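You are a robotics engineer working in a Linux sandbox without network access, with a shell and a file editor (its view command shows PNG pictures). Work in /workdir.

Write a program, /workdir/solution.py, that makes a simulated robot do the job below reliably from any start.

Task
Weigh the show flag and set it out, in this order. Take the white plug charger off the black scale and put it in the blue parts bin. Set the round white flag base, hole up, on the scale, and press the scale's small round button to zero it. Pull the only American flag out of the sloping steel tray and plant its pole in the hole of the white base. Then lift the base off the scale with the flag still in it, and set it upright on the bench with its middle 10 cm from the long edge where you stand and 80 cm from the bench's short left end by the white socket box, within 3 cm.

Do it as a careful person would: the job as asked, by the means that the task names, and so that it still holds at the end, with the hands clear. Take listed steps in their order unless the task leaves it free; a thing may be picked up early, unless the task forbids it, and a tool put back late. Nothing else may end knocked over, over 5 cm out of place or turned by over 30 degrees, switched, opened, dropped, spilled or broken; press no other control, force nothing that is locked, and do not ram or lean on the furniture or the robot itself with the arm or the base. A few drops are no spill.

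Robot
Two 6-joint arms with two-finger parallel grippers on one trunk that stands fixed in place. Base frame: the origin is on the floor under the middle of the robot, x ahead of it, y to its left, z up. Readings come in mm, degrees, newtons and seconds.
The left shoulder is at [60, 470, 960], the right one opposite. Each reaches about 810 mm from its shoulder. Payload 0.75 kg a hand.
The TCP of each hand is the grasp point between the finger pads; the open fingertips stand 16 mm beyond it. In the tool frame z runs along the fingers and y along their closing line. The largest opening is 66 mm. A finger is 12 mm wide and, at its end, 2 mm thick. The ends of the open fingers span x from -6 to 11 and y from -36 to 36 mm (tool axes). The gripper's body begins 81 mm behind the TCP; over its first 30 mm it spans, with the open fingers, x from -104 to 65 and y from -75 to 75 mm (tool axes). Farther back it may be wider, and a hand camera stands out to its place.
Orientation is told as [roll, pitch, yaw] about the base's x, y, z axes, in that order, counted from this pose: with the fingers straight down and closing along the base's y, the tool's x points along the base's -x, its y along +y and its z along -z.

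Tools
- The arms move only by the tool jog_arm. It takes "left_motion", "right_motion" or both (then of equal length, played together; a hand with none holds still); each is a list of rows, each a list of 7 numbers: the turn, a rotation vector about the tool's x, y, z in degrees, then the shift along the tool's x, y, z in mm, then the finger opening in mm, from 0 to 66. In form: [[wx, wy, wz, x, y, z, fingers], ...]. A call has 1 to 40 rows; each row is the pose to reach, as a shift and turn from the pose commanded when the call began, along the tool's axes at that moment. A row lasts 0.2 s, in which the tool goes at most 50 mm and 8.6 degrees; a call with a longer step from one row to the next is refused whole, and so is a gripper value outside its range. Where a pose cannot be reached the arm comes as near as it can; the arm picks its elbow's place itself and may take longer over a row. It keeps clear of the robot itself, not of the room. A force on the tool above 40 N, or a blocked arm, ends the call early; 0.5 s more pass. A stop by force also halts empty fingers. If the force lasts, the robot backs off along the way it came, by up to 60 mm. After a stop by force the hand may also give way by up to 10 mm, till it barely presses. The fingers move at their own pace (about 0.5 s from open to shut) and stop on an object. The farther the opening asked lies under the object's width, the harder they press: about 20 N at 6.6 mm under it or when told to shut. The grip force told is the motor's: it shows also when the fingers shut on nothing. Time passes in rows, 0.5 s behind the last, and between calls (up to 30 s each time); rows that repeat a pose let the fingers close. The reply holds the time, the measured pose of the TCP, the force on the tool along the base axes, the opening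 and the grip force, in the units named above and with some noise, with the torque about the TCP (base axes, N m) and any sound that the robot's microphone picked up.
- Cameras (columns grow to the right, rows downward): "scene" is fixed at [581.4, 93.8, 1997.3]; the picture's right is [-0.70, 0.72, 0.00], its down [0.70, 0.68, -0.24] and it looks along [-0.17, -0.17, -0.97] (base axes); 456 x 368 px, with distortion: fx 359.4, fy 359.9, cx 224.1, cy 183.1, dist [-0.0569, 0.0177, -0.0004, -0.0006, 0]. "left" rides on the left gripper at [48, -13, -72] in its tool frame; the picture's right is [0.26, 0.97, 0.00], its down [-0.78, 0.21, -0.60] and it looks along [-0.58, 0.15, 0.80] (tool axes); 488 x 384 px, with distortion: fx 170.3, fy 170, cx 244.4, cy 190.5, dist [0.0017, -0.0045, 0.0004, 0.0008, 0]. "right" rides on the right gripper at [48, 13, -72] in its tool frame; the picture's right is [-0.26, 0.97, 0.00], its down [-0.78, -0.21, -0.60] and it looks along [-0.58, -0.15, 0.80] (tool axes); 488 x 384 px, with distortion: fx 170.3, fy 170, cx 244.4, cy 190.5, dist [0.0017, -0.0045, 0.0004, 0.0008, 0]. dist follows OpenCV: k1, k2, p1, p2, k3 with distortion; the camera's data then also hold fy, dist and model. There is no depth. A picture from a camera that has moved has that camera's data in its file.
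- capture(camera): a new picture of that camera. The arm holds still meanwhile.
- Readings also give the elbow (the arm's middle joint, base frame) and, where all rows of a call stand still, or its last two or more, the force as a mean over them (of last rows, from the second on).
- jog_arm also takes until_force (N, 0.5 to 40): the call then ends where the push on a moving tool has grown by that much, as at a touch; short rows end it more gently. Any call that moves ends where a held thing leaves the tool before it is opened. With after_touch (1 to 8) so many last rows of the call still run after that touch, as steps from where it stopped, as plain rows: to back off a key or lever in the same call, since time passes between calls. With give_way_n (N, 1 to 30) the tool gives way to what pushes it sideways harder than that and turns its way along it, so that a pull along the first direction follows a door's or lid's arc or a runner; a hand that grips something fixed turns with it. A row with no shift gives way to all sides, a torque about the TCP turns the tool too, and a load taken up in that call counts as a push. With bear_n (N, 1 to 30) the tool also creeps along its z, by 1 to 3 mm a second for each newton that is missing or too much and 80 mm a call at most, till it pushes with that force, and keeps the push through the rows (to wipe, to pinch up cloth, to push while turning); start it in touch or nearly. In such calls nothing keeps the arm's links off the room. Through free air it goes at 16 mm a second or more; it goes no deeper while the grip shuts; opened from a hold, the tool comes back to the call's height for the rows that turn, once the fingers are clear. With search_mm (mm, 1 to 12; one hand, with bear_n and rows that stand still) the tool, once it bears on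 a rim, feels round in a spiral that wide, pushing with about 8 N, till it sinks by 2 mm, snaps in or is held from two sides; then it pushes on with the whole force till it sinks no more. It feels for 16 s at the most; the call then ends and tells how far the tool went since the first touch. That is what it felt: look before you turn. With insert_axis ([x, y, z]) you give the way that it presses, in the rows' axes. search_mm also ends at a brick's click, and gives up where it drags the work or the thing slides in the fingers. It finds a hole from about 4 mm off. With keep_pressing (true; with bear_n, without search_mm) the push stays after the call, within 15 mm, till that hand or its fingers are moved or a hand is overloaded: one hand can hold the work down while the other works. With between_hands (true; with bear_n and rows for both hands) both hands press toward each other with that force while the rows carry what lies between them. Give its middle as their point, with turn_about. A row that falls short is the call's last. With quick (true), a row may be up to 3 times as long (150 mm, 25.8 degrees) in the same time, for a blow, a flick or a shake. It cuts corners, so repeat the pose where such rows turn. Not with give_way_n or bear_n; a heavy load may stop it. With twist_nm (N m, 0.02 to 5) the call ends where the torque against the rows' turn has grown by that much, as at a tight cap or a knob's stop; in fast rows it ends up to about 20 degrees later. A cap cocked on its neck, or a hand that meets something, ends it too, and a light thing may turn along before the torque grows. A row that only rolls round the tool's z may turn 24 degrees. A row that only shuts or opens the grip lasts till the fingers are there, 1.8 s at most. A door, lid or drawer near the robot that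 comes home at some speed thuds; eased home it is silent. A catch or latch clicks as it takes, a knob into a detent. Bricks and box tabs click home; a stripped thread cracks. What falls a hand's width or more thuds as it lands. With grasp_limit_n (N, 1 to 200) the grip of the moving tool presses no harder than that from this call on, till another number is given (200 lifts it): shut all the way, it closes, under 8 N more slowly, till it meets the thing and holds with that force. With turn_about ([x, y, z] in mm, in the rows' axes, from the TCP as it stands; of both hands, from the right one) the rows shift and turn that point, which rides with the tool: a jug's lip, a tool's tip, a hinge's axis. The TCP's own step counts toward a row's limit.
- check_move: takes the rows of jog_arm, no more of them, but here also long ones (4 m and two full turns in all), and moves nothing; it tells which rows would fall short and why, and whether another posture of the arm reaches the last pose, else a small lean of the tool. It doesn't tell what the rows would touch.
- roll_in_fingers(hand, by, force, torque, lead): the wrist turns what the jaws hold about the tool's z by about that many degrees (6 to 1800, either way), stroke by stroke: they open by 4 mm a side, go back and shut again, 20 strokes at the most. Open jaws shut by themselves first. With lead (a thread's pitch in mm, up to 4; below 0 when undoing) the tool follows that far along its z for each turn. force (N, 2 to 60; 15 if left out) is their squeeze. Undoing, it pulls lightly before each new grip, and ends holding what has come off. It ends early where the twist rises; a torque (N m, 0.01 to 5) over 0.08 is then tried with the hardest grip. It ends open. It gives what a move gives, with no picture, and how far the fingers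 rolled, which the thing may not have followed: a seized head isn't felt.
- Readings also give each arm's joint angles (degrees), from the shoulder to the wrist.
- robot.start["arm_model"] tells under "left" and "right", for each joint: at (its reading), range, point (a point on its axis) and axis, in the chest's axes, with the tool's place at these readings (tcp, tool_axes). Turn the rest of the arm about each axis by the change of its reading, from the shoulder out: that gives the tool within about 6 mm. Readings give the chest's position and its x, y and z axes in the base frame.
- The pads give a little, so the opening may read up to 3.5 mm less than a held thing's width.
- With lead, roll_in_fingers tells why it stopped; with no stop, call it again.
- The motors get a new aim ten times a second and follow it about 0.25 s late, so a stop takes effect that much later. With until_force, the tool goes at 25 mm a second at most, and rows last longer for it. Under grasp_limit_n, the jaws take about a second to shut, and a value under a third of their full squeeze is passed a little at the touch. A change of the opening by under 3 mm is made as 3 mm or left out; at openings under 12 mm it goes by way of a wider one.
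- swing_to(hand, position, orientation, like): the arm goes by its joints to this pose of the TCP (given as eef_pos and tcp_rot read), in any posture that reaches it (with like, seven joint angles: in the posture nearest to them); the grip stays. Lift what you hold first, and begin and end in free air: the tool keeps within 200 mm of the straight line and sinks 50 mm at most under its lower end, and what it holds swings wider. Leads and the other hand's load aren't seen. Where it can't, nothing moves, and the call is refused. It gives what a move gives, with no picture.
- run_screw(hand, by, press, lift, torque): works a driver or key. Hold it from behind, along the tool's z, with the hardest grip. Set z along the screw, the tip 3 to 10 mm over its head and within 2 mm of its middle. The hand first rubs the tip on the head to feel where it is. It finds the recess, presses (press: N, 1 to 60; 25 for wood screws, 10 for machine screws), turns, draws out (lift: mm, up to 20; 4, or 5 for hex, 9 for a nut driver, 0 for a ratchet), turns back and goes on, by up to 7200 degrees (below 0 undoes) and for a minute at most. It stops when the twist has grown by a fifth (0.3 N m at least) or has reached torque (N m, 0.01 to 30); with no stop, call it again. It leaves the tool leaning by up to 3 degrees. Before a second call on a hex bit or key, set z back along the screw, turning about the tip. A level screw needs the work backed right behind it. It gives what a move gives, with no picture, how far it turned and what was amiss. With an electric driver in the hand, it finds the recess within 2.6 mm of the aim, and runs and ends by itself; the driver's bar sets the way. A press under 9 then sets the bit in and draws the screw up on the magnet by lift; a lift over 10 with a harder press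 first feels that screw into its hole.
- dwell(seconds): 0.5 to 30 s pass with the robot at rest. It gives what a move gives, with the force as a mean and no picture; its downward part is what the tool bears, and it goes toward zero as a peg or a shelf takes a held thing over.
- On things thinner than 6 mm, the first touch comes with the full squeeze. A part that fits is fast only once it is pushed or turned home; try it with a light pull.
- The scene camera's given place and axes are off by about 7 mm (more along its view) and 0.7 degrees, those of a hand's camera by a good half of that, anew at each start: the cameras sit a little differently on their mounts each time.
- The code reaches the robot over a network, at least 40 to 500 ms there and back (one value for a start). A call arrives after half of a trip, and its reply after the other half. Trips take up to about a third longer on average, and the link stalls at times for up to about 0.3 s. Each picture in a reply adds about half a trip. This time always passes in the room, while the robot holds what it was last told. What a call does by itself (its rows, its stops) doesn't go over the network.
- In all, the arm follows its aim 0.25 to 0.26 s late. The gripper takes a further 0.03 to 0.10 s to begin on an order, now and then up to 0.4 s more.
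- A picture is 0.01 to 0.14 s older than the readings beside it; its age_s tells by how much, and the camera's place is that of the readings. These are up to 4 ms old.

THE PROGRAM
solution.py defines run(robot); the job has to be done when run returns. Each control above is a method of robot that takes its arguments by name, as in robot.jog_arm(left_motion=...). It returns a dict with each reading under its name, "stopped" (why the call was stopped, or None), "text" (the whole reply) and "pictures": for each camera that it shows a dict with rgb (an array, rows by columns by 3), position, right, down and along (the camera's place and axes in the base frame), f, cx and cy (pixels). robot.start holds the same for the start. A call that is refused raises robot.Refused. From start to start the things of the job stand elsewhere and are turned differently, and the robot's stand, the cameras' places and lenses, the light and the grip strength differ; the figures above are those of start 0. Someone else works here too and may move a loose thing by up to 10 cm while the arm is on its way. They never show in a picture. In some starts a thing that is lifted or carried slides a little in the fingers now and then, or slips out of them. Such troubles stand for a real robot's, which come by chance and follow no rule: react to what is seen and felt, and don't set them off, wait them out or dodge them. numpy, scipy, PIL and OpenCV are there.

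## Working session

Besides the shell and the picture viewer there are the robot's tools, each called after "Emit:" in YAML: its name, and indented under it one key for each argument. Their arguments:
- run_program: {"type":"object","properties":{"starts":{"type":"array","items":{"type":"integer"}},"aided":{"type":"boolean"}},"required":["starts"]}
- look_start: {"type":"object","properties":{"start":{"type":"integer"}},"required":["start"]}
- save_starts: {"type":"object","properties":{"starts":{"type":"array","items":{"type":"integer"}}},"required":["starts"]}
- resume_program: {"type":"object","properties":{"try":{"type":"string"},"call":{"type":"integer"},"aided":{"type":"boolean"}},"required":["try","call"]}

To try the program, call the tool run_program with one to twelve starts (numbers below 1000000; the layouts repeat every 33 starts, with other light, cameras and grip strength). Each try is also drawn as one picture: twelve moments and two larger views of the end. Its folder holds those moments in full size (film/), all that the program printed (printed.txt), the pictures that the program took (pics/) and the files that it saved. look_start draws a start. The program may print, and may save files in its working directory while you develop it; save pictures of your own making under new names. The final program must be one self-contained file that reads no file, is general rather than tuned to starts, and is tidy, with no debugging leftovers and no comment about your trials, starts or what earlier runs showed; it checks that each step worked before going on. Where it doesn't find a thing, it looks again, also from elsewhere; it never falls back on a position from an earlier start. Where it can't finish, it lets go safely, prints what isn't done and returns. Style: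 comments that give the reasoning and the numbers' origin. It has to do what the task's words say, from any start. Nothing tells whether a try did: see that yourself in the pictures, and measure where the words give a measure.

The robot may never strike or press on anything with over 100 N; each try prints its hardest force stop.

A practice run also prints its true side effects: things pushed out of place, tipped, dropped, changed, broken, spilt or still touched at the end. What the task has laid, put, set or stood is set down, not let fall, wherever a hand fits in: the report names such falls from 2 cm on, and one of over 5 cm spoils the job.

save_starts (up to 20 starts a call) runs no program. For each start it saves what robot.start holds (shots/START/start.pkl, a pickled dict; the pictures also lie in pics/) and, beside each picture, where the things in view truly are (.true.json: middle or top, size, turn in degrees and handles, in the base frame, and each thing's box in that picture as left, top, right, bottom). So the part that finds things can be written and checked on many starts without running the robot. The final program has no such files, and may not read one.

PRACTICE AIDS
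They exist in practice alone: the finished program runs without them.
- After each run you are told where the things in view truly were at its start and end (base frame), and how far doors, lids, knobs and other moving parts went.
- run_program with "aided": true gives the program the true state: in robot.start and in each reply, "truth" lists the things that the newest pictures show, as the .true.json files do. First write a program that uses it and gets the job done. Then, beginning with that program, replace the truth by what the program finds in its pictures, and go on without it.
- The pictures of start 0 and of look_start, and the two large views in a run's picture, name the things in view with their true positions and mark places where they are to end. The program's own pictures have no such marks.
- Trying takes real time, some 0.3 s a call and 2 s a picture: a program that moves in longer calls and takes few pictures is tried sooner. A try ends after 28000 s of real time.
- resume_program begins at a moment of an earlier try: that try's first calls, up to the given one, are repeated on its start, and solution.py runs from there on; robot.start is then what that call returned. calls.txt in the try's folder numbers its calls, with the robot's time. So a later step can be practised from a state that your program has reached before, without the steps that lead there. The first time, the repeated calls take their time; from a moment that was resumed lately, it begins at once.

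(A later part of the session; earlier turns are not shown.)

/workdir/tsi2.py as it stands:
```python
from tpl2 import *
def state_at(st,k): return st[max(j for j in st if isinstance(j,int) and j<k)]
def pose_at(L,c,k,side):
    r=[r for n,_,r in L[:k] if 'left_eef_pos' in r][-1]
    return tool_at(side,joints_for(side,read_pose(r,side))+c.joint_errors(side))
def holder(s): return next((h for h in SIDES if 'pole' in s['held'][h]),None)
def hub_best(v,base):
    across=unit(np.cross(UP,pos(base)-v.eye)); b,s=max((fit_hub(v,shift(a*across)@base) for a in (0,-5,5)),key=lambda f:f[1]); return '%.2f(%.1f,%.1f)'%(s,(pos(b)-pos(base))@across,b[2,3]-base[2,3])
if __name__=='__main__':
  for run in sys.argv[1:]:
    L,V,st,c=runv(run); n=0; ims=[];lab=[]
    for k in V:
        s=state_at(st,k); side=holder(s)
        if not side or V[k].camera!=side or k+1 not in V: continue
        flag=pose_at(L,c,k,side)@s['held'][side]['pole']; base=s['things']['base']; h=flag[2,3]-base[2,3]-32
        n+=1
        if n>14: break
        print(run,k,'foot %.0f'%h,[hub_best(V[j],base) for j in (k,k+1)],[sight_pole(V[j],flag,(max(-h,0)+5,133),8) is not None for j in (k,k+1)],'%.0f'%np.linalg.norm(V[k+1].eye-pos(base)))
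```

```bash
cd /workdir && cat src/35_find.py src/50_arm.py
```

```text
# ---------------------------------------------------------------------------------------------
# Finding the things by their outlines
# ---------------------------------------------------------------------------------------------

def slab(length, width, rounding, *heights, middle=0.0):
    """Points round a rectangle with rounded corners (or a circle), at each of these heights."""
    angles = np.radians(np.arange(7.5, 360, 15))
    ring = np.c_[np.cos(angles), np.sin(angles)]
    ring = rounding * ring + np.sign(ring) * (np.array([length, width]) / 2 - rounding) + [middle, 0]
    return np.vstack([np.c_[ring, np.full(len(ring), float(z))] for z in heights])


@dataclass
class Appearance:
    """What tells a thing from its surroundings in a picture."""

    tone: object        # the quality of colour in which it differs from them
    parts: list         # convex parts, the whole first: their points, and +1 if they are higher in tone, 0 if either way
    face: float         # the height of the outline that is seen from straight above
    yaws: np.ndarray    # the ways it may be turned
    slack: float = 0.5  # how well its edges keep to the outline


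APPEARANCES = {
    # The scale is black, but where it mirrors a lamp it is lighter than the bench. Its rim is bevelled.
    "scale": Appearance(lightness, [(np.vstack([slab(222, 172, 20, 3), slab(217, 167, 20, SCALE_HEIGHT)]), 0),
                                    (slab(25, 61, 1, SCALE_HEIGHT, middle=DISPLAY[0]), 1)],
                        SCALE_HEIGHT, np.arange(-60, 61, 3), 1.5),
    "charger": Appearance(lightness, [(slab(42, 36, 5, 3, 23), 1)], 23, np.arange(0, 180, 10)),
    "base": Appearance(lightness, [(slab(71, 71, 35.5, 4.5), 1)], 4.5, np.zeros(1)),
    "bin": Appearance(blueness, [(np.vstack([slab(140, 90, 2, 0), slab(146, 98, 6, 64)]), 1)], 64, np.arange(0, 180, 3)),
}


def silhouette(points, eye, count):
    """Even steps round the outline of a convex part as an eye sees it, and the outward directions."""
    nearest = np.clip(eye, points.min(0), points.max(0)) - eye      # looking this way, all of it lies ahead
    axes = np.linalg.svd([nearest])[2]
    rays = (points - eye) @ axes.T
    corners = points[cv2.convexHull(np.float32(rays[:, 1:] / rays[:, :1]), returnPoints=False)[:, 0]]
    sides = np.roll(corners, -1, 0) - corners
    lengths = np.linalg.norm(sides, axis=1)
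    marks = (np.arange(count) + 0.5) / count * lengths.sum()
    k = np.searchsorted(np.cumsum(lengths), marks)
    spots = corners[k] + sides[k] * (1 - (np.cumsum(lengths)[k] - marks) / lengths[k])[:, None]
    outward = unit(np.cross(sides[k], spots - eye))
    return spots, outward * np.sign((outward * (spots - points.mean(0))).sum(1))[:, None]


def pixel_size(view, points):
    """How many mm of a level surface one pixel covers there, in the worse direction."""
    rays = points - view.eye
    return (rays * rays).sum(-1) / np.maximum(-rays[..., 2], 1) / view.focal[0]


def likely_poses(look, views, area, floor, count=4):
    """The places within an area where the edges seen from above best follow the thing's outline."""
    step = 2.5
    reach = int(max(np.linalg.norm(points[:, :2], axis=1).max() for points, _ in look.parts) / step) + 2
    grid = level_grid(*(np.array(area) + [-reach * step, reach * step]), floor + look.face, step)
    edges, weights = 0, 1e-3
    for view in views:
        slope = np.array(np.gradient(cv2.GaussianBlur(look.tone(view.look_up(grid)), (5, 5), 1)))
        weight = np.isfinite(slope).all(0) / (4 + pixel_size(view, grid) ** 2)
        edges = edges + np.nan_to_num(slope / (np.hypot(*slope) + 0.04)) * weight      # any clear edge counts alike
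        weights = weights + weight
    scores = []
    for yaw in look.yaws:
        kernel = np.zeros((2, 2 * reach + 1, 2 * reach + 1))
        for points, sign in look.parts:
            spots, outward = silhouette(apply(turn("z", yaw), points), 5000 * UP, 60)
            for (i, j), normal in zip(np.round(spots[:, :2] / step).astype(int) + reach, outward[:, :2]):
                kernel[:, i, j] -= (sign or -1) * normal
        scores.append(sum(cv2.filter2D(edges[k] / weights, -1, kernel[k]) for k in (0, 1))[reach:-reach, reach:-reach])
    best = np.max(scores, 0)
    peaks = np.argwhere(best == maximum_filter(best, 9))
    return [shift([*grid[i + reach, j + reach, :2], floor]) @ turn("z", look.yaws[np.argmax([s[i, j] for s in scores])])
            for i, j in sorted(peaks, key=lambda ij: -best[tuple(ij)])[:count]]


def edge_offsets(view, tone, pose, points, sign, search):
    """Looks across a convex part's outline for its edge, up to search mm to either side.

    Returns rows of a point on the outline, the outward direction, how far out the edge was found
    (NaN if not at all) and the size of a pixel there; none for what the view does not show.
    """
    spots, outward = silhouette(points, pos(inverse(pose) @ view.pose), 48 if np.ptp(points) < 100 else 96)
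    spots, outward = apply(pose, spots), outward @ pose[:3, :3].T
    size = 1 / np.linalg.norm(view.project(spots + outward)[0] - view.project(spots)[0], axis=1)
    across = np.arange(-1, 1.001, 1 / 16) * (search + 2 * size[:, None])
    samples = spots[:, None] + across[..., None] * outward[:, None]
    drop = (tone(view.look_up(samples - 0.7 * size[:, None, None] * outward[:, None]))
            - tone(view.look_up(samples + 0.7 * size[:, None, None] * outward[:, None])))
    seen = np.isfinite(drop[:, 10:-10]).all(1) & (size < 5)
    drop = np.nan_to_num(sign * drop if sign else np.abs(drop))
    # Of several edges the nearer one is preferred; its place is the middle of the drop's peak.
    peak = np.argmax(np.minimum(drop, 0.5 + 0.1 * drop) * np.hanning(45)[6:-6], axis=1)[:, None]
    height, place = np.take_along_axis(drop, peak, 1), np.take_along_axis(across, peak, 1)
    mass = np.maximum(drop - height / 2, 1e-9) * (np.abs(across - place) < 2 * size[:, None]) + 1e-12
    offset = np.where(height[:, 0] > 0.06, (mass * across).sum(1) / mass.sum(1), np.nan)
    return np.c_[spots, outward, offset, size][seen]


def robust_fit(effect, offset, noise, stiffness, search):
    """The change that explains most offsets (NaN for none), and each one's miss in units of its noise."""
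    change = np.zeros(len(stiffness))
    for spread in np.geomspace(2 * search, 1.5, 6):
        miss = np.nan_to_num((offset - effect @ change) / noise, nan=1e9)
        weight = 1 / noise ** 2 / (1 + (miss / spread) ** 2) ** 2
        change = np.linalg.solve(effect.T @ (effect * weight[:, None]) + np.diag(stiffness),
                                 effect.T @ (weight * np.nan_to_num(offset)))
    return change, miss


def fit_outline(look, views, pose, searches=(6, 3, 1.5)):
    """Shifts and turns a thing on its support till its outlines lie on edges in the sharpest views.

    Also tells the share of the outline that then does, for its worst part; NaN if too little is in sight.
    """
    views = sorted((view for view in views if view.sees(apply(pose, look.parts[0][0])).mean() > 0.1),
                   key=lambda view: pixel_size(view, pos(pose)))[:8]
    for search in searches:
        parts = [np.vstack([np.zeros((0, 8))] + [edge_offsets(view, look.tone, pose, *part, search) for view in views])
                 for part in look.parts]
        if len(parts[0]) < 20:
            return pose, np.nan
        parts = [part for part in parts if len(part) >= 20]
        spots, outward, offset, size = (np.vstack(parts)[:, k] for k in (slice(0, 3), slice(3, 6), 6, 7))
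        # Unknowns: x, y, the turn (as mm at 50 mm), and how far blur and bloom widen every outline.
        effect = np.c_[outward[:, :2], np.cross(spots - pos(pose), outward)[:, 2] / 50, size]
        noise = np.hypot(look.slack, 0.4 * size)
        change, miss = robust_fit(effect, offset, noise, [0.1, 0.1, 1, 5], search)
        pose = shift([*change[:2], 0]) @ pose @ turn("z", np.degrees(change[2] / 50) * (len(look.yaws) > 1))
    owner = np.repeat(np.arange(len(parts)), [len(part) for part in parts])
    return pose, (np.bincount(owner, (np.abs(miss) < 1.5) / noise ** 2) / np.bincount(owner, 1 / noise ** 2)).min()


def trim_bench(views, bench):
    """The bench's corner to about 2 mm, from its thin white edging in steep views; or None."""
    offsets = np.arange(-60, 61.0)
    corner = []
    for across, along, span in ((0, 1, (-900, -20)), (1, 0, (20, 730))):
        points = np.zeros((60, len(offsets), 3))
        points[..., across], points[..., along] = offsets, np.linspace(*span, 60)[:, None]
        points = apply(bench, points)
        profile = np.zeros(len(offsets))
        for view in views:
            light = lightness(view.look_up(points))
            ridge = light - np.maximum(np.roll(light, 7, 1), np.roll(light, -7, 1))
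            profile += np.nan_to_num(np.clip(ridge, 0, 0.5) * (pixel_size(view, points) < 5)).sum(0)
        best = 8 + int(np.argmax(profile[8:-8]))
        if profile[best] < 1 + 2 * np.median(profile):
            return None
        corner.append(offsets[best])
    return bench @ shift([corner[0] + 6, corner[1] - 6, 0])     # the top begins inside the edging


def white_area(view, grid):
    """How many cells of a 1 mm grid in the blue bin show a white thing, leaving aside parts under 21 mm wide."""
    colours = view.look_up(grid)
    blue, light = blueness(colours), lightness(colours)
    white = (blue < np.nanmedian(blue) - 0.25) & (light > np.nanmedian(light))
    return cv2.morphologyEx(np.uint8(white), cv2.MORPH_OPEN, cv2.getStructuringElement(cv2.MORPH_ELLIPSE, (21, 21))).sum()


def zero_likeness(view, scale):
    """How well the scale's display matches "0 g": the correlation with a ring that has nothing before it.

    The writing is centred, so with more digits none of them stands at this place.
    """
    display = replace(APPEARANCES["scale"], parts=APPEARANCES["scale"].parts[1:], slack=0.5)
    refined, share = fit_outline(display, [view], scale)
    scale, step, play = refined if share > 0.5 else scale, 0.5, 5
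    grid = level_grid((-9.5, 12.5), (-1, 25), 0, step)
    ring = np.abs(np.hypot((grid[..., 0] - 1.5) / 6.3, (grid[..., 1] - 8) / 3.8) - 1) < 0.24
    model = cv2.GaussianBlur(np.float32(ring), (0, 0), 1.5)[play:-play, play:-play]
    light = lightness(view.sample(view.log_rgb, view.project(apply(scale @ shift(DISPLAY), grid))[0], 0.0))
    return cv2.matchTemplate(-light, model, cv2.TM_CCOEFF_NORMED).max()


def best_line(scores, shares, slant):
    """The straight line down an image that gathers the highest score, and that score.

    shares tells how far down each row lies, from 0 to 1. The line is given as each row's column,
    counted from the middle; from end to end it crosses slant columns at most.
    """
    limit = scores.shape[1] // 2
    ends = np.array([pair for pair in itertools.product(range(-limit, limit + 1), repeat=2)
                     if abs(pair[0] - pair[1]) <= slant])
    columns = ends[:, :1] * (1 - shares) + ends[:, 1:] * shares
    totals = np.nan_to_num(scores)[np.arange(len(scores)), np.round(columns).astype(int) + limit].mean(1)
    return columns[totals >= totals.max() - 0.02 * np.ptp(totals)].mean(0), totals.max()


def pole_and_sides(view, points, across):
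    """The colours at a two-dimensional array of points, and just beside a pole there on either side."""
    beside = POLE_WIDTH / 2 + 2 * np.linalg.norm(points - view.eye, axis=-1, keepdims=True) / view.focal[0]
    return [view.look_up(points + k * beside * across) for k in (0, -1, 1)]


def sight_pole(view, flag, span, search):
    """Where a view shows the bare pole between two heights, within search mm of its expected place.

    Returns the direction across the pole in that view and two points on it, or None.
    """
    heights = np.arange(*span, 2.0)
    heights = heights[view.sees(apply(flag, heights[:, None] * UP))]
    if len(heights) < 6:
        return None
    spine, shares = apply(flag, heights[:, None] * UP), (heights - heights[0]) / np.ptp(heights)
    across = unit(np.cross(flag[:3, 2], spine[0] - view.eye))

    def strip(step, limit):
        return spine[:, None] + np.arange(-limit, limit + 1)[:, None] * step * across

    # First roughly, as yellower and mostly lighter than what is beside it; then finely by its two edges.
    middle, *sides = pole_and_sides(view, strip(0.7, int(search / 0.7)), across)
    contrast = yellowness(middle - sides) + 0.2 * np.clip(lightness(middle - sides), 0, 0.5)
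    columns, share = best_line(np.clip(contrast.min(0) / 0.14, 0, 1), shares, 0.2 * np.ptp(heights))
    if share < 0.42:        # chance lines score about 0.1, and seldom over 0.3
        return None
    spine = spine + 0.7 * columns[:, None] * across
    points, half_pixel = strip(0.08, 15), 0.6 * view.project(spine[0])[1] / view.focal[0] * across
    edges = [np.linalg.norm(view.look_up(points + rim + half_pixel) - view.look_up(points + rim - half_pixel), axis=-1)
             for rim in (POLE_WIDTH / 2 * across, -POLE_WIDTH / 2 * across)]
    columns, _ = best_line(sum(edge / (edge.max(1, keepdims=True) + 0.1) for edge in edges), shares, np.ptp(heights))
    return across, (spine + 0.08 * columns[:, None] * across)[[0, -1]]


def fit_pole(views, flag, span, search, lean):
    """The flag's pose from views of its pole, and the number of views that show it.

    It is expected within search mm and about lean degrees; what the views leave open stays as it was.
    """
    for reach in (search, 3):
        sightings = [seen for view in views if (seen := sight_pole(view, flag, span, reach))]
        # Unknowns: the sideways shift at the span's two ends, in the flag's own x and y.
        # A sighting is good to 0.4 mm, which sets the weight of what was expected.
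        expected = np.array([[1, 1] / np.float64(search), [1, -1] / np.radians(lean * np.diff(span))])
        effect, offset = [0.4 * np.kron(expected, np.eye(2))], [np.zeros(4)]
        for across, points in sightings:
            across, points = across @ flag[:3, :3], apply(inverse(flag), points)
            share = (points[:, 2:] - span[0]) / (span[1] - span[0])
            effect.append(np.c_[(1 - share) * across[:2], share * across[:2]])
            offset.append(points @ across)
        shifts = np.linalg.lstsq(np.vstack(effect), np.concatenate(offset), rcond=None)[0]
        low, high = np.c_[shifts.reshape(2, 2), span]
        flag = flag @ shift(low) @ swivel(np.degrees(np.cross(UP, unit(high - low)))) @ shift(-span[0] * UP)
    return flag, len(sightings)


def fit_hub(view, base):
    """Shifts the base across a view till its outlines lie on edges; tells the share of them that then do.

    Those of disc, hub and hole all count, since glare may wash out any of them.
    """
    across = unit(np.cross(UP, pos(base) - view.eye))
    parts = ((slab(71, 71, 35.5, 0, 6), 1), (np.vstack([slab(26, 26, 13, 7), slab(19, 19, 9.5, HUB_HEIGHT)]), 0),
             (slab(HOLE_WIDTH, HOLE_WIDTH, HOLE_WIDTH / 2, HUB_HEIGHT), -1))
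    for search in (6, 2, 1):
        edges = [edge_offsets(view, brightness, base, points, sign, search) for points, sign in parts]
        owner = np.repeat(np.eye(3), [len(part) for part in edges], 0)
        outward, offset, size = (np.vstack(edges)[:, k] for k in (slice(3, 6), 6, 7))
        # Unknowns: the shift sideways and upward, and how far blur and bloom widen each outline.
        effect = np.c_[outward @ across, outward[:, 2], owner * size[:, None]]
        noise = np.hypot(0.15, 0.3 * size) * (owner @ [1.5, 1, 2])
        change, miss = robust_fit(effect, offset, noise, [0.01, 0.01, 3, 3, 3], 2 * search)
        base = shift(change[0] * across + change[1] * UP) @ base
    shares = owner.T @ (np.abs(miss) < 1.5) / np.maximum(owner.sum(0), 12)
    return base, shares @ [0.4, 0.4, 0.2]       # any dark speck passes for the hole


def sight_hub(view, base):
    """The ray from the camera to the middle of the hub's top, if that is within 10 mm of its place; or None."""
    across = unit(np.cross(UP, pos(base) - view.eye))
    base, share = max((fit_hub(view, shift(aside * across) @ base) for aside in (0, -5, 5)), key=lambda fit: fit[1])
    return pos(base) + HUB_HEIGHT * UP - view.eye if share > 0.42 else None     # false fits stay under 0.4


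def foot_height(view, flag):
    """How far up the flag's own axis a view shows the pole to begin, or NaN.

    From there on the colour is more like the pole's, as seen just above, than like that beside it.
    """
    heights = np.arange(-40, 30, 0.5)
    sight = unit(pos(flag) - view.eye)
    across = unit(np.cross(flag[:3, 2], sight))
    points = apply(flag, heights[:, None] * UP)[:, None] + np.outer([-0.8, 0, 0.8], across)
    middle, one, other = (np.stack([3 * yellowness(colours), blueness(colours), 0.7 * lightness(colours)], -1).mean(1)
                          for colours in pole_and_sides(view, points, across))
    seen = np.flatnonzero(np.isfinite(middle + one + other).all(1))
    if len(seen) < 40:
        return np.nan
    unlike_pole = np.linalg.norm(middle - np.median(middle[seen[-24:]], 0), axis=1)
    unlike_sides = np.minimum(*(np.linalg.norm(middle - side, axis=1) for side in (one, other)))
    evidence = ((unlike_sides - unlike_pole) / (unlike_sides + unlike_pole + 0.1))[seen]
    start = int(np.argmax(np.cumsum(evidence[::-1])[::-1]))
    if start < 6 or evidence[start:].mean() < 0.2:
        return np.nan
    steepness = abs(sight @ flag[:3, 2])        # seen aslant, the round end seems to reach farther
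    return heights[seen[start]] + 0.7 * POLE_WIDTH / 2 * steepness / np.sqrt(1 - steepness ** 2)


# ---------------------------------------------------------------------------------------------
# Driving one arm
# ---------------------------------------------------------------------------------------------

WIDE = 66.0                                     # the fingers' largest opening
FAST, GENTLE, SLOW = 40.0, 22.0, 7.0            # top speeds in mm per row; jog_arm allows 50


class Arm:
    """Moves an arm along planned joint angles in spite of its sag and friction.

    All poses and angles that pass in and out are true ones; only the rows sent are the motors'.
    """

    def __init__(self, side, link):
        self.side, self.link = side, link
        self.gap = min(self.width, WIDE)                    # as last ordered
        self.command = read_pose(link.reply, side)          # rows count from here
        self.command_known = False
        self.lag_trim = np.zeros((2, 6))

    @property
    def errors(self):
        return self.link.calibration.joint_errors(self.side)

    @property
    def told_joints(self):
        """From the told pose, which is finer than the told angles, unless that is ambiguous."""
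        rough = read_joints(self.link.reply, self.side)
        fine = joints_for(self.side, read_pose(self.link.reply, self.side))
        return fine if np.abs(fine - rough).max() < 4 else rough

    @property
    def joints(self):
        return self.told_joints + self.errors

    @property
    def pose(self):
        return tool_at(self.side, self.joints)

    @property
    def width(self):
        return self.link.reply[self.side + "_finger_gap"]

    def lag_band(self, joints):
        """How far each joint rests from its command after turning forward, and after turning back.

        Measured by stepping each joint to and fro. The shoulder's figure grows with the arm's
        overhang; lag_trim holds what the moves of this run add to the figures.
        """
        elbow, wrist, _ = links(self.side, joints)
        overhang = sum(np.linalg.norm((point - SHOULDER[self.side])[:2]) for point in (elbow, wrist)) / 2
        band = np.array([[-0.17, 0.4, 0.15, -0.2, -0.2, -0.3],
                         [0.17, 0.83 + 0.0041 * overhang, 0.95, 0.2, 0.4, 0.3]]) + self.lag_trim
        return band[0], np.maximum(band[1], band[0])

    def sync(self):
        """At the start and after a stop the command is unknown: orders the present pose outright."""
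        if self.command_known:
            return
        joints = self.told_joints
        joints = joints - np.mean(self.lag_band(joints), 0)
        self.command = tool_at(self.side, joints)
        angles = Rotation.from_matrix((self.command @ aim(0, 0))[:3, :3]).as_euler("xyz", degrees=True)
        self.link.call("swing_to", hand=self.side, position=pos(self.command).tolist(), orientation=angles.tolist(),
                       like=np.insert(joints * SENSE[self.side], 2, 0).tolist())
        self.command_known = True

    def send(self, commands, **options):
        """Plays commanded poses as rows, with more rows put in where a step would be too long."""
        poses = [self.command]
        for pose in commands:
            step = inverse(poses[-1]) @ pose
            count = int(max(np.linalg.norm(pos(step)) / 48, np.linalg.norm(turn_of(step)) / 8.2)) + 1
            poses.extend(blend(poses[-1], pose, np.arange(1, count + 1) / count))
        for first in range(1, len(poses), 40):
            steps = inverse(self.command) @ np.array(poses[first:first + 40])
            rows = np.c_[turn_of(steps), pos(steps), np.full(len(steps), self.gap)]
            reply = self.link.call("jog_arm", **{self.side + "_motion": rows.tolist()}, **options)
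            self.command = self.command @ steps[-1]
            trouble = reply["stopped"] or next((words for words in reply if "out of reach" in words or "leant" in words), None)
            if trouble:
                self.command_known = False
                raise Setback(f"{self.side} arm: {trouble}")

    def follow(self, leg, speed, learn=False):
        """Goes from where the arm is along a leg of joint angles.

        With the elbow nearly straight, friction alone can read as 40 N and stop the arm. It then
        goes on more slowly.
        """
        for slowing in (1, 2, 4):
            try:
                return self._play(leg, speed / slowing, learn)
            except Setback as stop:
                if slowing == 4 or "force" not in str(stop) or self.joints[2] > 60:
                    raise
                leg = leg[np.argmin(np.linalg.norm((leg[:-1] - self.joints) * JOINT_LEVER, axis=1)):]

    def _play(self, leg, speed, learn):
        """Sends a leg as rows that ease in and out, and that lead each joint by its lag."""
        self.sync()
        leg = np.vstack([self.joints, leg[1:]]) - self.errors
        tools = tool_at(self.side, leg)
        steps = inverse(tools[:-1]) @ tools[1:]
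        travel = np.max([np.linalg.norm(pos(steps), axis=1), 6 * np.linalg.norm(turn_of(steps), axis=1),
                         4 * np.abs(np.diff(leg, axis=0)).max(1)], 0)
        travel *= np.interp(leg[1:, 2], [36, 55], [2.2, 1])     # stretched, friction reads as a large force
        along = np.r_[0, np.cumsum(travel + 1e-6)]
        count = int(max(1.6 * along[-1] / speed, np.sqrt(along[-1] / 2))) + 1
        marks = along[-1] * (1 - np.cos(np.pi * np.arange(count + 1) / count)) / 2
        wanted = np.array([np.interp(marks, along, angles) for angles in leg.T]).T
        # A joint that turns round stands still until its command has crossed the band of lag, so
        # the command crosses it within the first tenth of a degree.
        lag = np.nan_to_num(leg[0] - joints_for(self.side, self.command))
        commands = []
        for before, joints in zip(wanted, wanted[1:]):
            low, high = self.lag_band(joints)
            change = joints - before
            lag = np.where(change > 0, np.maximum(lag - 20 * change, np.minimum(low, lag + 20 * change)),
                           np.minimum(lag - 20 * change, np.maximum(high, lag + 20 * change)))
            commands.append(joints - lag)
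        self.send(tool_at(self.side, np.array(commands)))
        if learn:
            at_edge = np.abs(np.array([low, high]) - lag) < 0.02
            gain = np.array([0.5, 0.6, 0.6, 0.2, 0.4, 0.2])     # the roll joints read noisily
            self.lag_trim = np.clip(self.lag_trim + at_edge * gain * (self.told_joints - wanted[-1]), -1, 1)

    def glide(self, pose, speed=SLOW, learn=False):
        """Takes the tool straight to a pose."""
        leg = joints_for(self.side, blend(self.pose, pose, np.linspace(0, 1, 25)))
        if not np.isfinite(leg).all() or np.abs(np.diff(leg, axis=0)).max() > 25:
            raise Setback(f"the {self.side} arm has no straight way to {pos(pose).round()}")
        self.follow(leg, speed, learn)

    def settle(self, pose, within=1.5, speed=SLOW):
        """The same, and corrects what the readings then show to be missing."""
        for _ in range(4):
            self.glide(pose, speed, learn=True)
            if np.linalg.norm(pos(self.pose) - pos(pose)) < within:
                break

    def rest(self):
        """Takes the lead off the joints. With it, friction lets them creep on by some mm in ten seconds."""
        self.sync()
        joints = self.told_joints
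        self.send([tool_at(self.side, joints - np.mean(self.lag_band(joints), 0))])

    def press(self, force, back):
        """Pushes straight down till it bears with a force, then rises by back."""
        self.sync()
        down = -UP @ self.command[:3, :3]
        try:
            self.send([self.command] * 12, bear_n=force, insert_axis=down.tolist())
            self.send([raised(self.command, back * k / 4) for k in range(1, 5)])
        finally:
            self.command_known = False      # the robot has shifted it to make the force

    def fingers(self, gap, **options):
        self.sync()
        self.gap = float(np.clip(gap, 0, WIDE))
        self.send([self.command], **options)


class Link:
    """The calls to the robot, with its latest readings and the calibration that corrects them."""

    def __init__(self, robot):
        self.robot, self.reply, self.calibration = robot, robot.start, Calibration()
        self.clicks = 0         # how many the microphone has picked up

    def call(self, name, **arguments):
        try:
            self.reply = getattr(self.robot, name)(**arguments)
        except self.robot.Refused as refusal:
            raise Setback(f"{name} was refused: {refusal}") from None
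        self.clicks += "click" in str(self.reply.get("heard"))
        return self.reply

    def view(self, camera):
        view = View(camera, self.robot.capture(camera=camera)["pictures"][camera], self.reply)
        self.calibration.place([view])
        return view
```

```bash
cd /workdir && ls; ls runs 2>/dev/null | tail -20; cat vw.py tl.py; cat dev/log.py dev/state.py dev/t9.py ed.py
```

```text
S.py
allthings.py
ba1.py
ba2.py
ba3.py
ba5.pkl
build.py
cal1.py
cal8.pkl
common.py
dev
ds
ed.py
feas.py
feas2.py
fr.py
mk.py
p5.pkl
p5b.pkl
pics
runs
sheet.py
shots
solution.py
src
start0
tab.py
tb.py
tbin.py
tc.py
tc2.py
tc3.py
tc4.py
tcreep.py
td.py
tdeep.py
tdeep2.py
tdisp.py
tent.py
tf.py
tf2.py
tf3.py
tft.py
tg.py
th.py
th2.py
th3.py
tl.py
tmask.py
tms.py
tp.py
tp2.py
tpl.py
tpl2.py
tpy.py
tpy2.py
tq.py
ts.py
ts2.py
tshape.py
tsi.py
tsi2.py
twh.py
v
vw.py
023_start9
024_start0
024_start13
024_start3
024_start9
025_start13
026_start10
026_start11
026_start13
026_start16
026_start18
026_start3
027_start1
027_start17
027_start2
027_start20
027_start23
027_start26
027_start27
027_start28
from S import *
import sys,glob
def runv(run):
    d=glob.glob(f'/workdir/runs/{run}*')[0]; L=pickle.load(open(d+'/log.pkl','rb')); st=pickle.load(open(d+'/states.pkl','rb')) if glob.glob(d+'/states.pkl') else {}
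    V=dict(log_views(L)[3:]); c=Calibration()
    if st: c.errors=list(st.values())[-1]['err']
    c.place(list(V.values())); return L,V,st,c
if __name__=='__main__':
    L,V,st,c=runv(sys.argv[1]); a,b=int(sys.argv[2]),int(sys.argv[3]); ks=[k for k in V if a<=k<=b]
    sheet([V[k].rgb for k in ks],4,'v/a.png',['%d %s'%(k,V[k].camera) for k in ks])
from tsi2 import *
def listing(run,a,b):
    L,V,st,c=runv(run)
    for k in range(a,min(b+1,len(L))):
        n,arg,r=L[k]
        if n=='capture':
            T=tdict(r); print(k,'capture',arg['camera'],{x[:8]:T[x]['centre'] for x in ('flag desk stand','plug charger','small american flag') if x in T}); continue
        side='left' if 'left_motion' in arg or arg.get('hand')=='left' else 'right'
        s=st.get(k,st.get(k-1)); P=pose_at(L,c,k+1,side)
        print(k,n,side,len(arg.get(side+'_motion',[])),'t %.0f'%r['t'],pos(P).round(1),'z',P[:3,2].round(2),'gap',r[side+'_finger_gap'],'J',read_joints(r,side).round(0),{h:(P@p)[:3,3].round(1).tolist() for h,p in s['held'][side].items() if h!='cloth'})
if __name__=='__main__': listing(sys.argv[1],int(sys.argv[2]),int(sys.argv[3]))
import pickle as _pk, traceback as _tb, time as _tm
class _Logger:
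    def __init__(s, robot):
        s._r = robot; s.start = robot.start; s.Refused = robot.Refused; s.log = [('start', None, robot.start)]; s.marks=[]
    def __getattr__(s, name):
        def f(**k):
            if _JOBS: _STATES[len(s.log)-1] = _state(_JOBS[0])
            r = getattr(s._r, name)(**k); s.log.append((name, k, r))
            if r.get('stopped'): print('   [%d] STOP' % (len(s.log)-1), r['stopped'][:110])
            for line in r.get('text', '').split('\n'):
                if line.split(':')[0].replace('left', '').replace('right', '') not in ('t', '_eef_pos', '_tcp_rot', '_ft_force', '_wrist_torque', '_finger_gap', '_gripper_force', '_joint angles', '_elbow', 'chest position', 'chest axes', " joints allow a turn about the tool's z of", '') and name != 'capture':
                    if not (line.startswith(('stops so far', 'stopped in')) or 'mean' in line[:30]): print('   [%d] %s' % (len(s.log)-1, line[:200]))
            return r
        return f
_run = run
_JOBS = []
_init = Job.__init__
def _init2(self, robot): _init(self, robot); _JOBS.append(self)
Job.__init__ = _init2
def run(robot):
    np.set_printoptions(precision=2, suppress=True, linewidth=200)
    p = _Logger(robot); t0=_tm.process_time()
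    try: _run(p)
    except Exception: print(_tb.format_exc()[-900:])
    finally:
        print('calls', len(p.log)-1, 'pics', sum(n=='capture' for n,_,_ in p.log), 'cpu %.0f' % (_tm.process_time()-t0))
        _pk.dump(p.log, open('log.pkl', 'wb')); _pk.dump(_STATES, open('states.pkl', 'wb'))
def _state(job):
    return dict(err=job.link.calibration.errors.copy(), bench=job.bench, things=dict(job.things), held={s: dict(h) for s, h in job.held.items()},
                arms={s: (a.gap, a.command, a.command_known, a.lag_trim.copy()) for s, a in job.arms.items()},
                extra={k: (set(v) if isinstance(v, set) else v) for k, v in vars(job).items() if isinstance(v, (int, float, bool, str, set, tuple, np.ndarray, type(None)))})
def _restore(job, run, key):
    import pickle
    st = pickle.load(open(f'/workdir/runs/{run}/states.pkl', 'rb'))[key]
    job.link.calibration.errors = st['err']; job.bench = st['bench']; job.things = st['things']; job.held = st['held']; vars(job).update(st['extra'])
    for s, a in job.arms.items(): a.gap, a.command, a.command_known, a.lag_trim = st['arms'][s]
_STATES = {}
def _mark(job, name):
    import pickle
    n = len(job.link.robot.log) - 1
    _STATES[name] = _STATES[n] = _state(job)
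    print('== [%d] %s' % (n, name))
def run(robot):
    job = Job(robot); _restore(job, '024_start13', 159); self = job; side = 'right'; arm = self.arms[side]
    off = lambda: (pos(self.flag) - pos(self.things['base']) - HUB_HEIGHT * UP).round(1)
    rng = np.random.default_rng(0)
    for trial in range(6):
        print('trial', trial, self.sight_in(side), off())
        err = 1.8 * np.array([np.cos(trial * 2.1), np.sin(trial * 2.1), 0]) * (trial > 0)
        for h in (6, 2.5):
            arm.glide(shift(err) @ self.foot_at(side, h))
        print('before', off())
        down = -UP @ arm.command[:3, :3]
        t0 = self.link.reply['t']
        try:
            arm.send([arm.command] * 12, bear_n=(4 if trial % 2 else 8), insert_axis=down.tolist(), search_mm=3)
        except Setback as s: print('setback', s)
        arm.command_known = False
        print('after', off(), 't %.1f' % (self.link.reply['t'] - t0), 'width', arm.width)
        arm.sync()
        print(self.sight_in(side), off())
        T = {t['name']: t for t in self.link.robot.log[-1][2]['truth']}
        print('true', T.get('small american flag', {}).get('centre'), T.get('small american flag', {}).get('foot_top_z'), T.get('flag desk stand', {}).get('centre'))
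        arm.glide(raised(arm.pose, POISE - off()[2])); arm.rest(); self.sight_foot(side)
class F:
    def __init__(s,p): s.p='/workdir/src/'+p; s.s=open(s.p).read()
    def __enter__(s): return s
    def __exit__(s,t,*a):
        if t is None: open(s.p,'w').write(s.s)
    def __call__(s,a,b):
        assert s.s.count(a)==1,(s.s.count(a),a)
        s.s=s.s.replace(a,b)
    def between(s,a,b,new):
        i=s.s.index(a); j=s.s.index(b,i) if b else len(s.s); s.s=s.s[:i]+new+s.s[j:]
```

```bash
cd /workdir && export OMP_NUM_THREADS=1 && cat runs/027_start17/printed.txt | cut -c1-260 | tail -40; ls runs/027_start17; python tl.py 027_start17 196 225; python vw.py 027_start17 196 240
```

```text
== [60] survey
white 1864
== [79] charger_to_bin
== [100] base_to_scale
   [107] heard: click
zero 0.05643056
zero 0.8343912
== [115] zero_scale
 pull 0 pull 5 pull 10 pull 17 pull 23 pull 31   foot 1 -0.6   foot 1 0.5
   sight base [-0.77 -0.15] foot [ 0.01 -0.05] rise 0.9 hi -0.5 dist 156 cross 89  1.0 -0.3/1.3>1.4
   sight base [-0.02  2.58] foot [ 0.   -0.13] rise -0.2 hi -0.4 dist 154 cross 91  -0.9 -0.5/1.4>0.9
   sight base [-0.43 -0.67] foot [-0.13 -0.11] rise -0.3 hi -0.3 dist 154 cross 90  -0.7 -0.2/0.5>0.9
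   sight base [-0.2  0.1] foot [-0.21  0.21] rise -0.1 hi 0.0 dist 154 cross 89  -0.1 -0.1/0.9>0.7
   sight base [-0.44  0.76] foot [-0.01 -0.17] rise 0.4 hi 0.0 dist 153 cross 90  0.2 -0.0/0.9>0.9
   sight base [0.88 0.51] foot [-0.16 -0.7 ] rise 0.1 hi -1.8 dist 153 cross 91  -0.5 -0.6/-1.5>-7.0  -0.8 -0.3/-20.2>-22.9
   deep 2 [array([-0.42, -1.72, 23.29]), array([ 0.24, -0.79, 22.82])]
== [195] plant_flag
   [210] STOP stopped in row 10 (left hand): the held thing left the tool; the commanded pose is now the measured one
Setback: left arm: stopped in row 10 (left hand): the held thing left the tool; the commanded pose is now the measured one.
   look_for base
Setback: the base is not to be seen.
   look_for base
Setback: the base is not to be seen.
   look_for base
Setback: the base is not to be seen.
   look_for base
Setback: the base is not to be seen.
   look_for base
Setback: the base is not to be seen.
Not done: setting the base with the flag at its place on the bench.
calls 274 pics 89 cpu 17
calls.txt
film
film.png
log.pkl
pics
printed.txt
solution.py
states.pkl
196 capture scene {'flag des': [604.0, 34.0, 824.0], 'plug cha': [445.0, 228.0, 812.0], 'small am': [609.0, 32.0, 955.0]}
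197 jog_arm right 11 t 426 [ 513.3 -146.3  876.8] z [ 0.58 -0.13 -0.81] gap 30.2 J [ 47.  35.  82. -42.  50.  60.] {}
198 jog_arm right 9 t 428 [ 613.2 -137.2  999.7] z [ 0.8   0.14 -0.58] gap 30.2 J [ 39.  31.  72. -45.  33.  52.] {}
199 jog_arm right 27 t 434 [ 246.  -502.8 1216. ] z [ 0.4  -0.07 -0.91] gap 30.2 J [ -9. -38.  95.  -1. 100.   1.] {}
200 jog_arm left 1 t 435 [595.4  77.5 902.3] z [ 0.21 -0.76 -0.62] gap 65.9 J [-26.  48.  59. -54.  49.  83.] {}
201 jog_arm left 12 t 438 [467.3  46.  976.2] z [-0.09 -0.61 -0.79] gap 65.9 J [-35.  36.  60. -36.  70.  24.] {}
202 jog_arm left 23 t 444 [553.8  41.3 862.5] z [ 0.83 -0.14 -0.54] gap 65.9 J [-50.  47.  74.  76.  36. -94.] {}
203 capture left {'flag des': [604.0, 34.0, 824.0], 'plug cha': [445.0, 228.0, 812.0], 'small am': [609.0, 32.0, 955.0]}
204 capture scene {'flag des': [604.0, 34.0, 824.0], 'plug cha': [445.0, 228.0, 812.0], 'small am': [609.0, 32.0, 955.0]}
205 jog_arm left 8 t 446 [581.2  36.2 849.1] z [ 0.83 -0.15 -0.53] gap 65.9 J [-48.  52.  66.  73.  35. -89.] {}
206 jog_arm left 7 t 448 [601.5  34.6 834.1] z [ 0.83 -0.15 -0.53] gap 65.9 J [-47.  57.  59.  71.  34. -85.] {}
207 jog_arm left 2 t 449 [602.  33. 835.] z [ 0.84 -0.15 -0.53] gap 65.9 J [-47.  57.  59.  70.  35. -85.] {}
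208 jog_arm left 1 t 450 [602.7  32.2 836.4] z [ 0.84 -0.15 -0.53] gap 17.6 J [-47.  57.  58.  71.  35. -85.] {'base': [608.5, 32.7, 808.0], 'pole': [608.5, 32.7, 815.0]}
209 jog_arm left 7 t 453 [602.4  32.4 859.8] z [ 0.83 -0.14 -0.53] gap 17.4 J [-47.  55.  58.  66.  36. -79.] {'base': [608.0, 33.2, 831.3], 'pole': [608.1, 33.2, 838.3]}
210 jog_arm left 15 t 456 [512.1 -70.7 851.9] z [ 0.79 -0.3  -0.54] gap 0.0 J [-58.  58.  54.  64.  37. -76.] {}
211 swing_to left 0 t 456 [512.1 -70.7 851.9] z [ 0.79 -0.3  -0.54] gap 0.0 J [-58.  58.  54.  64.  37. -76.] {}
212 jog_arm left 1 t 458 [512.3 -70.6 852.3] z [ 0.79 -0.3  -0.54] gap 20.0 J [-58.  58.  54.  64.  37. -77.] {}
213 jog_arm left 15 t 461 [469.1 -54.5 875.4] z [ 0.79 -0.29 -0.54] gap 20.0 J [-61.  48.  69.  70.  38. -86.] {}
214 jog_arm right 1 t 462 [ 243.7 -502.7 1215.1] z [ 0.4  -0.07 -0.92] gap 50.3 J [ -9. -39.  95.  -1. 100.   0.] {}
215 capture scene {'flag des': [559.0, -62.0, 816.0], 'plug cha': [445.0, 228.0, 812.0], 'small am': [559.0, -108.0, 939.0]}
216 jog_arm left 7 t 465 [447.4 -52.4 875.4] z [ 0.68 -0.18 -0.71] gap 20.0 J [-62.  48.  61.  45.  48. -68.] {}
217 capture left {'flag des': [559.0, -62.0, 816.0], 'plug cha': [445.0, 228.0, 812.0], 'small am': [559.0, -108.0, 939.0]}
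218 jog_arm left 26 t 471 [ 469.5  -54.3 1038.7] z [ 0.04 -0.99 -0.14] gap 20.0 J [-39.  38.  70. -96.  50.  51.] {}
219 jog_arm left 17 t 475 [501.9  -1.4 857.8] z [ 0.01 -0.62 -0.79] gap 20.0 J [-38.  52.  54. -36.  55.  66.] {}
220 jog_arm left 6 t 477 [518.4   0.8 875.2] z [ 0.   -0.71 -0.71] gap 20.0 J [-35.  52.  53. -45.  56.  80.] {}
221 capture left {'flag des': [559.0, -62.0, 816.0], 'plug cha': [445.0, 228.0, 812.0], 'small am': [559.0, -108.0, 939.0]}
222 jog_arm right 18 t 481 [ 526.  -232.  1233.7] z [ 0.86  0.41 -0.3 ] gap 50.3 J [29. -5. 89. -8. 23. 12.] {}
223 jog_arm right 13 t 484 [ 437.7 -116.8  970.9] z [ 0.43  0.26 -0.86] gap 50.3 J [ 47.  15.  93. -12.  43.  23.] {}
224 capture right {'flag des': [559.0, -62.0, 816.0], 'plug cha': [445.0, 228.0, 812.0], 'small am': [559.0, -108.0, 939.0]}
225 jog_arm left 10 t 487 [ 464.4  129.1 1004.4] z [ 0.18 -0.68 -0.71] gap 20.0 J [-29.  15.  92. -44.  49.  74.] {}
```

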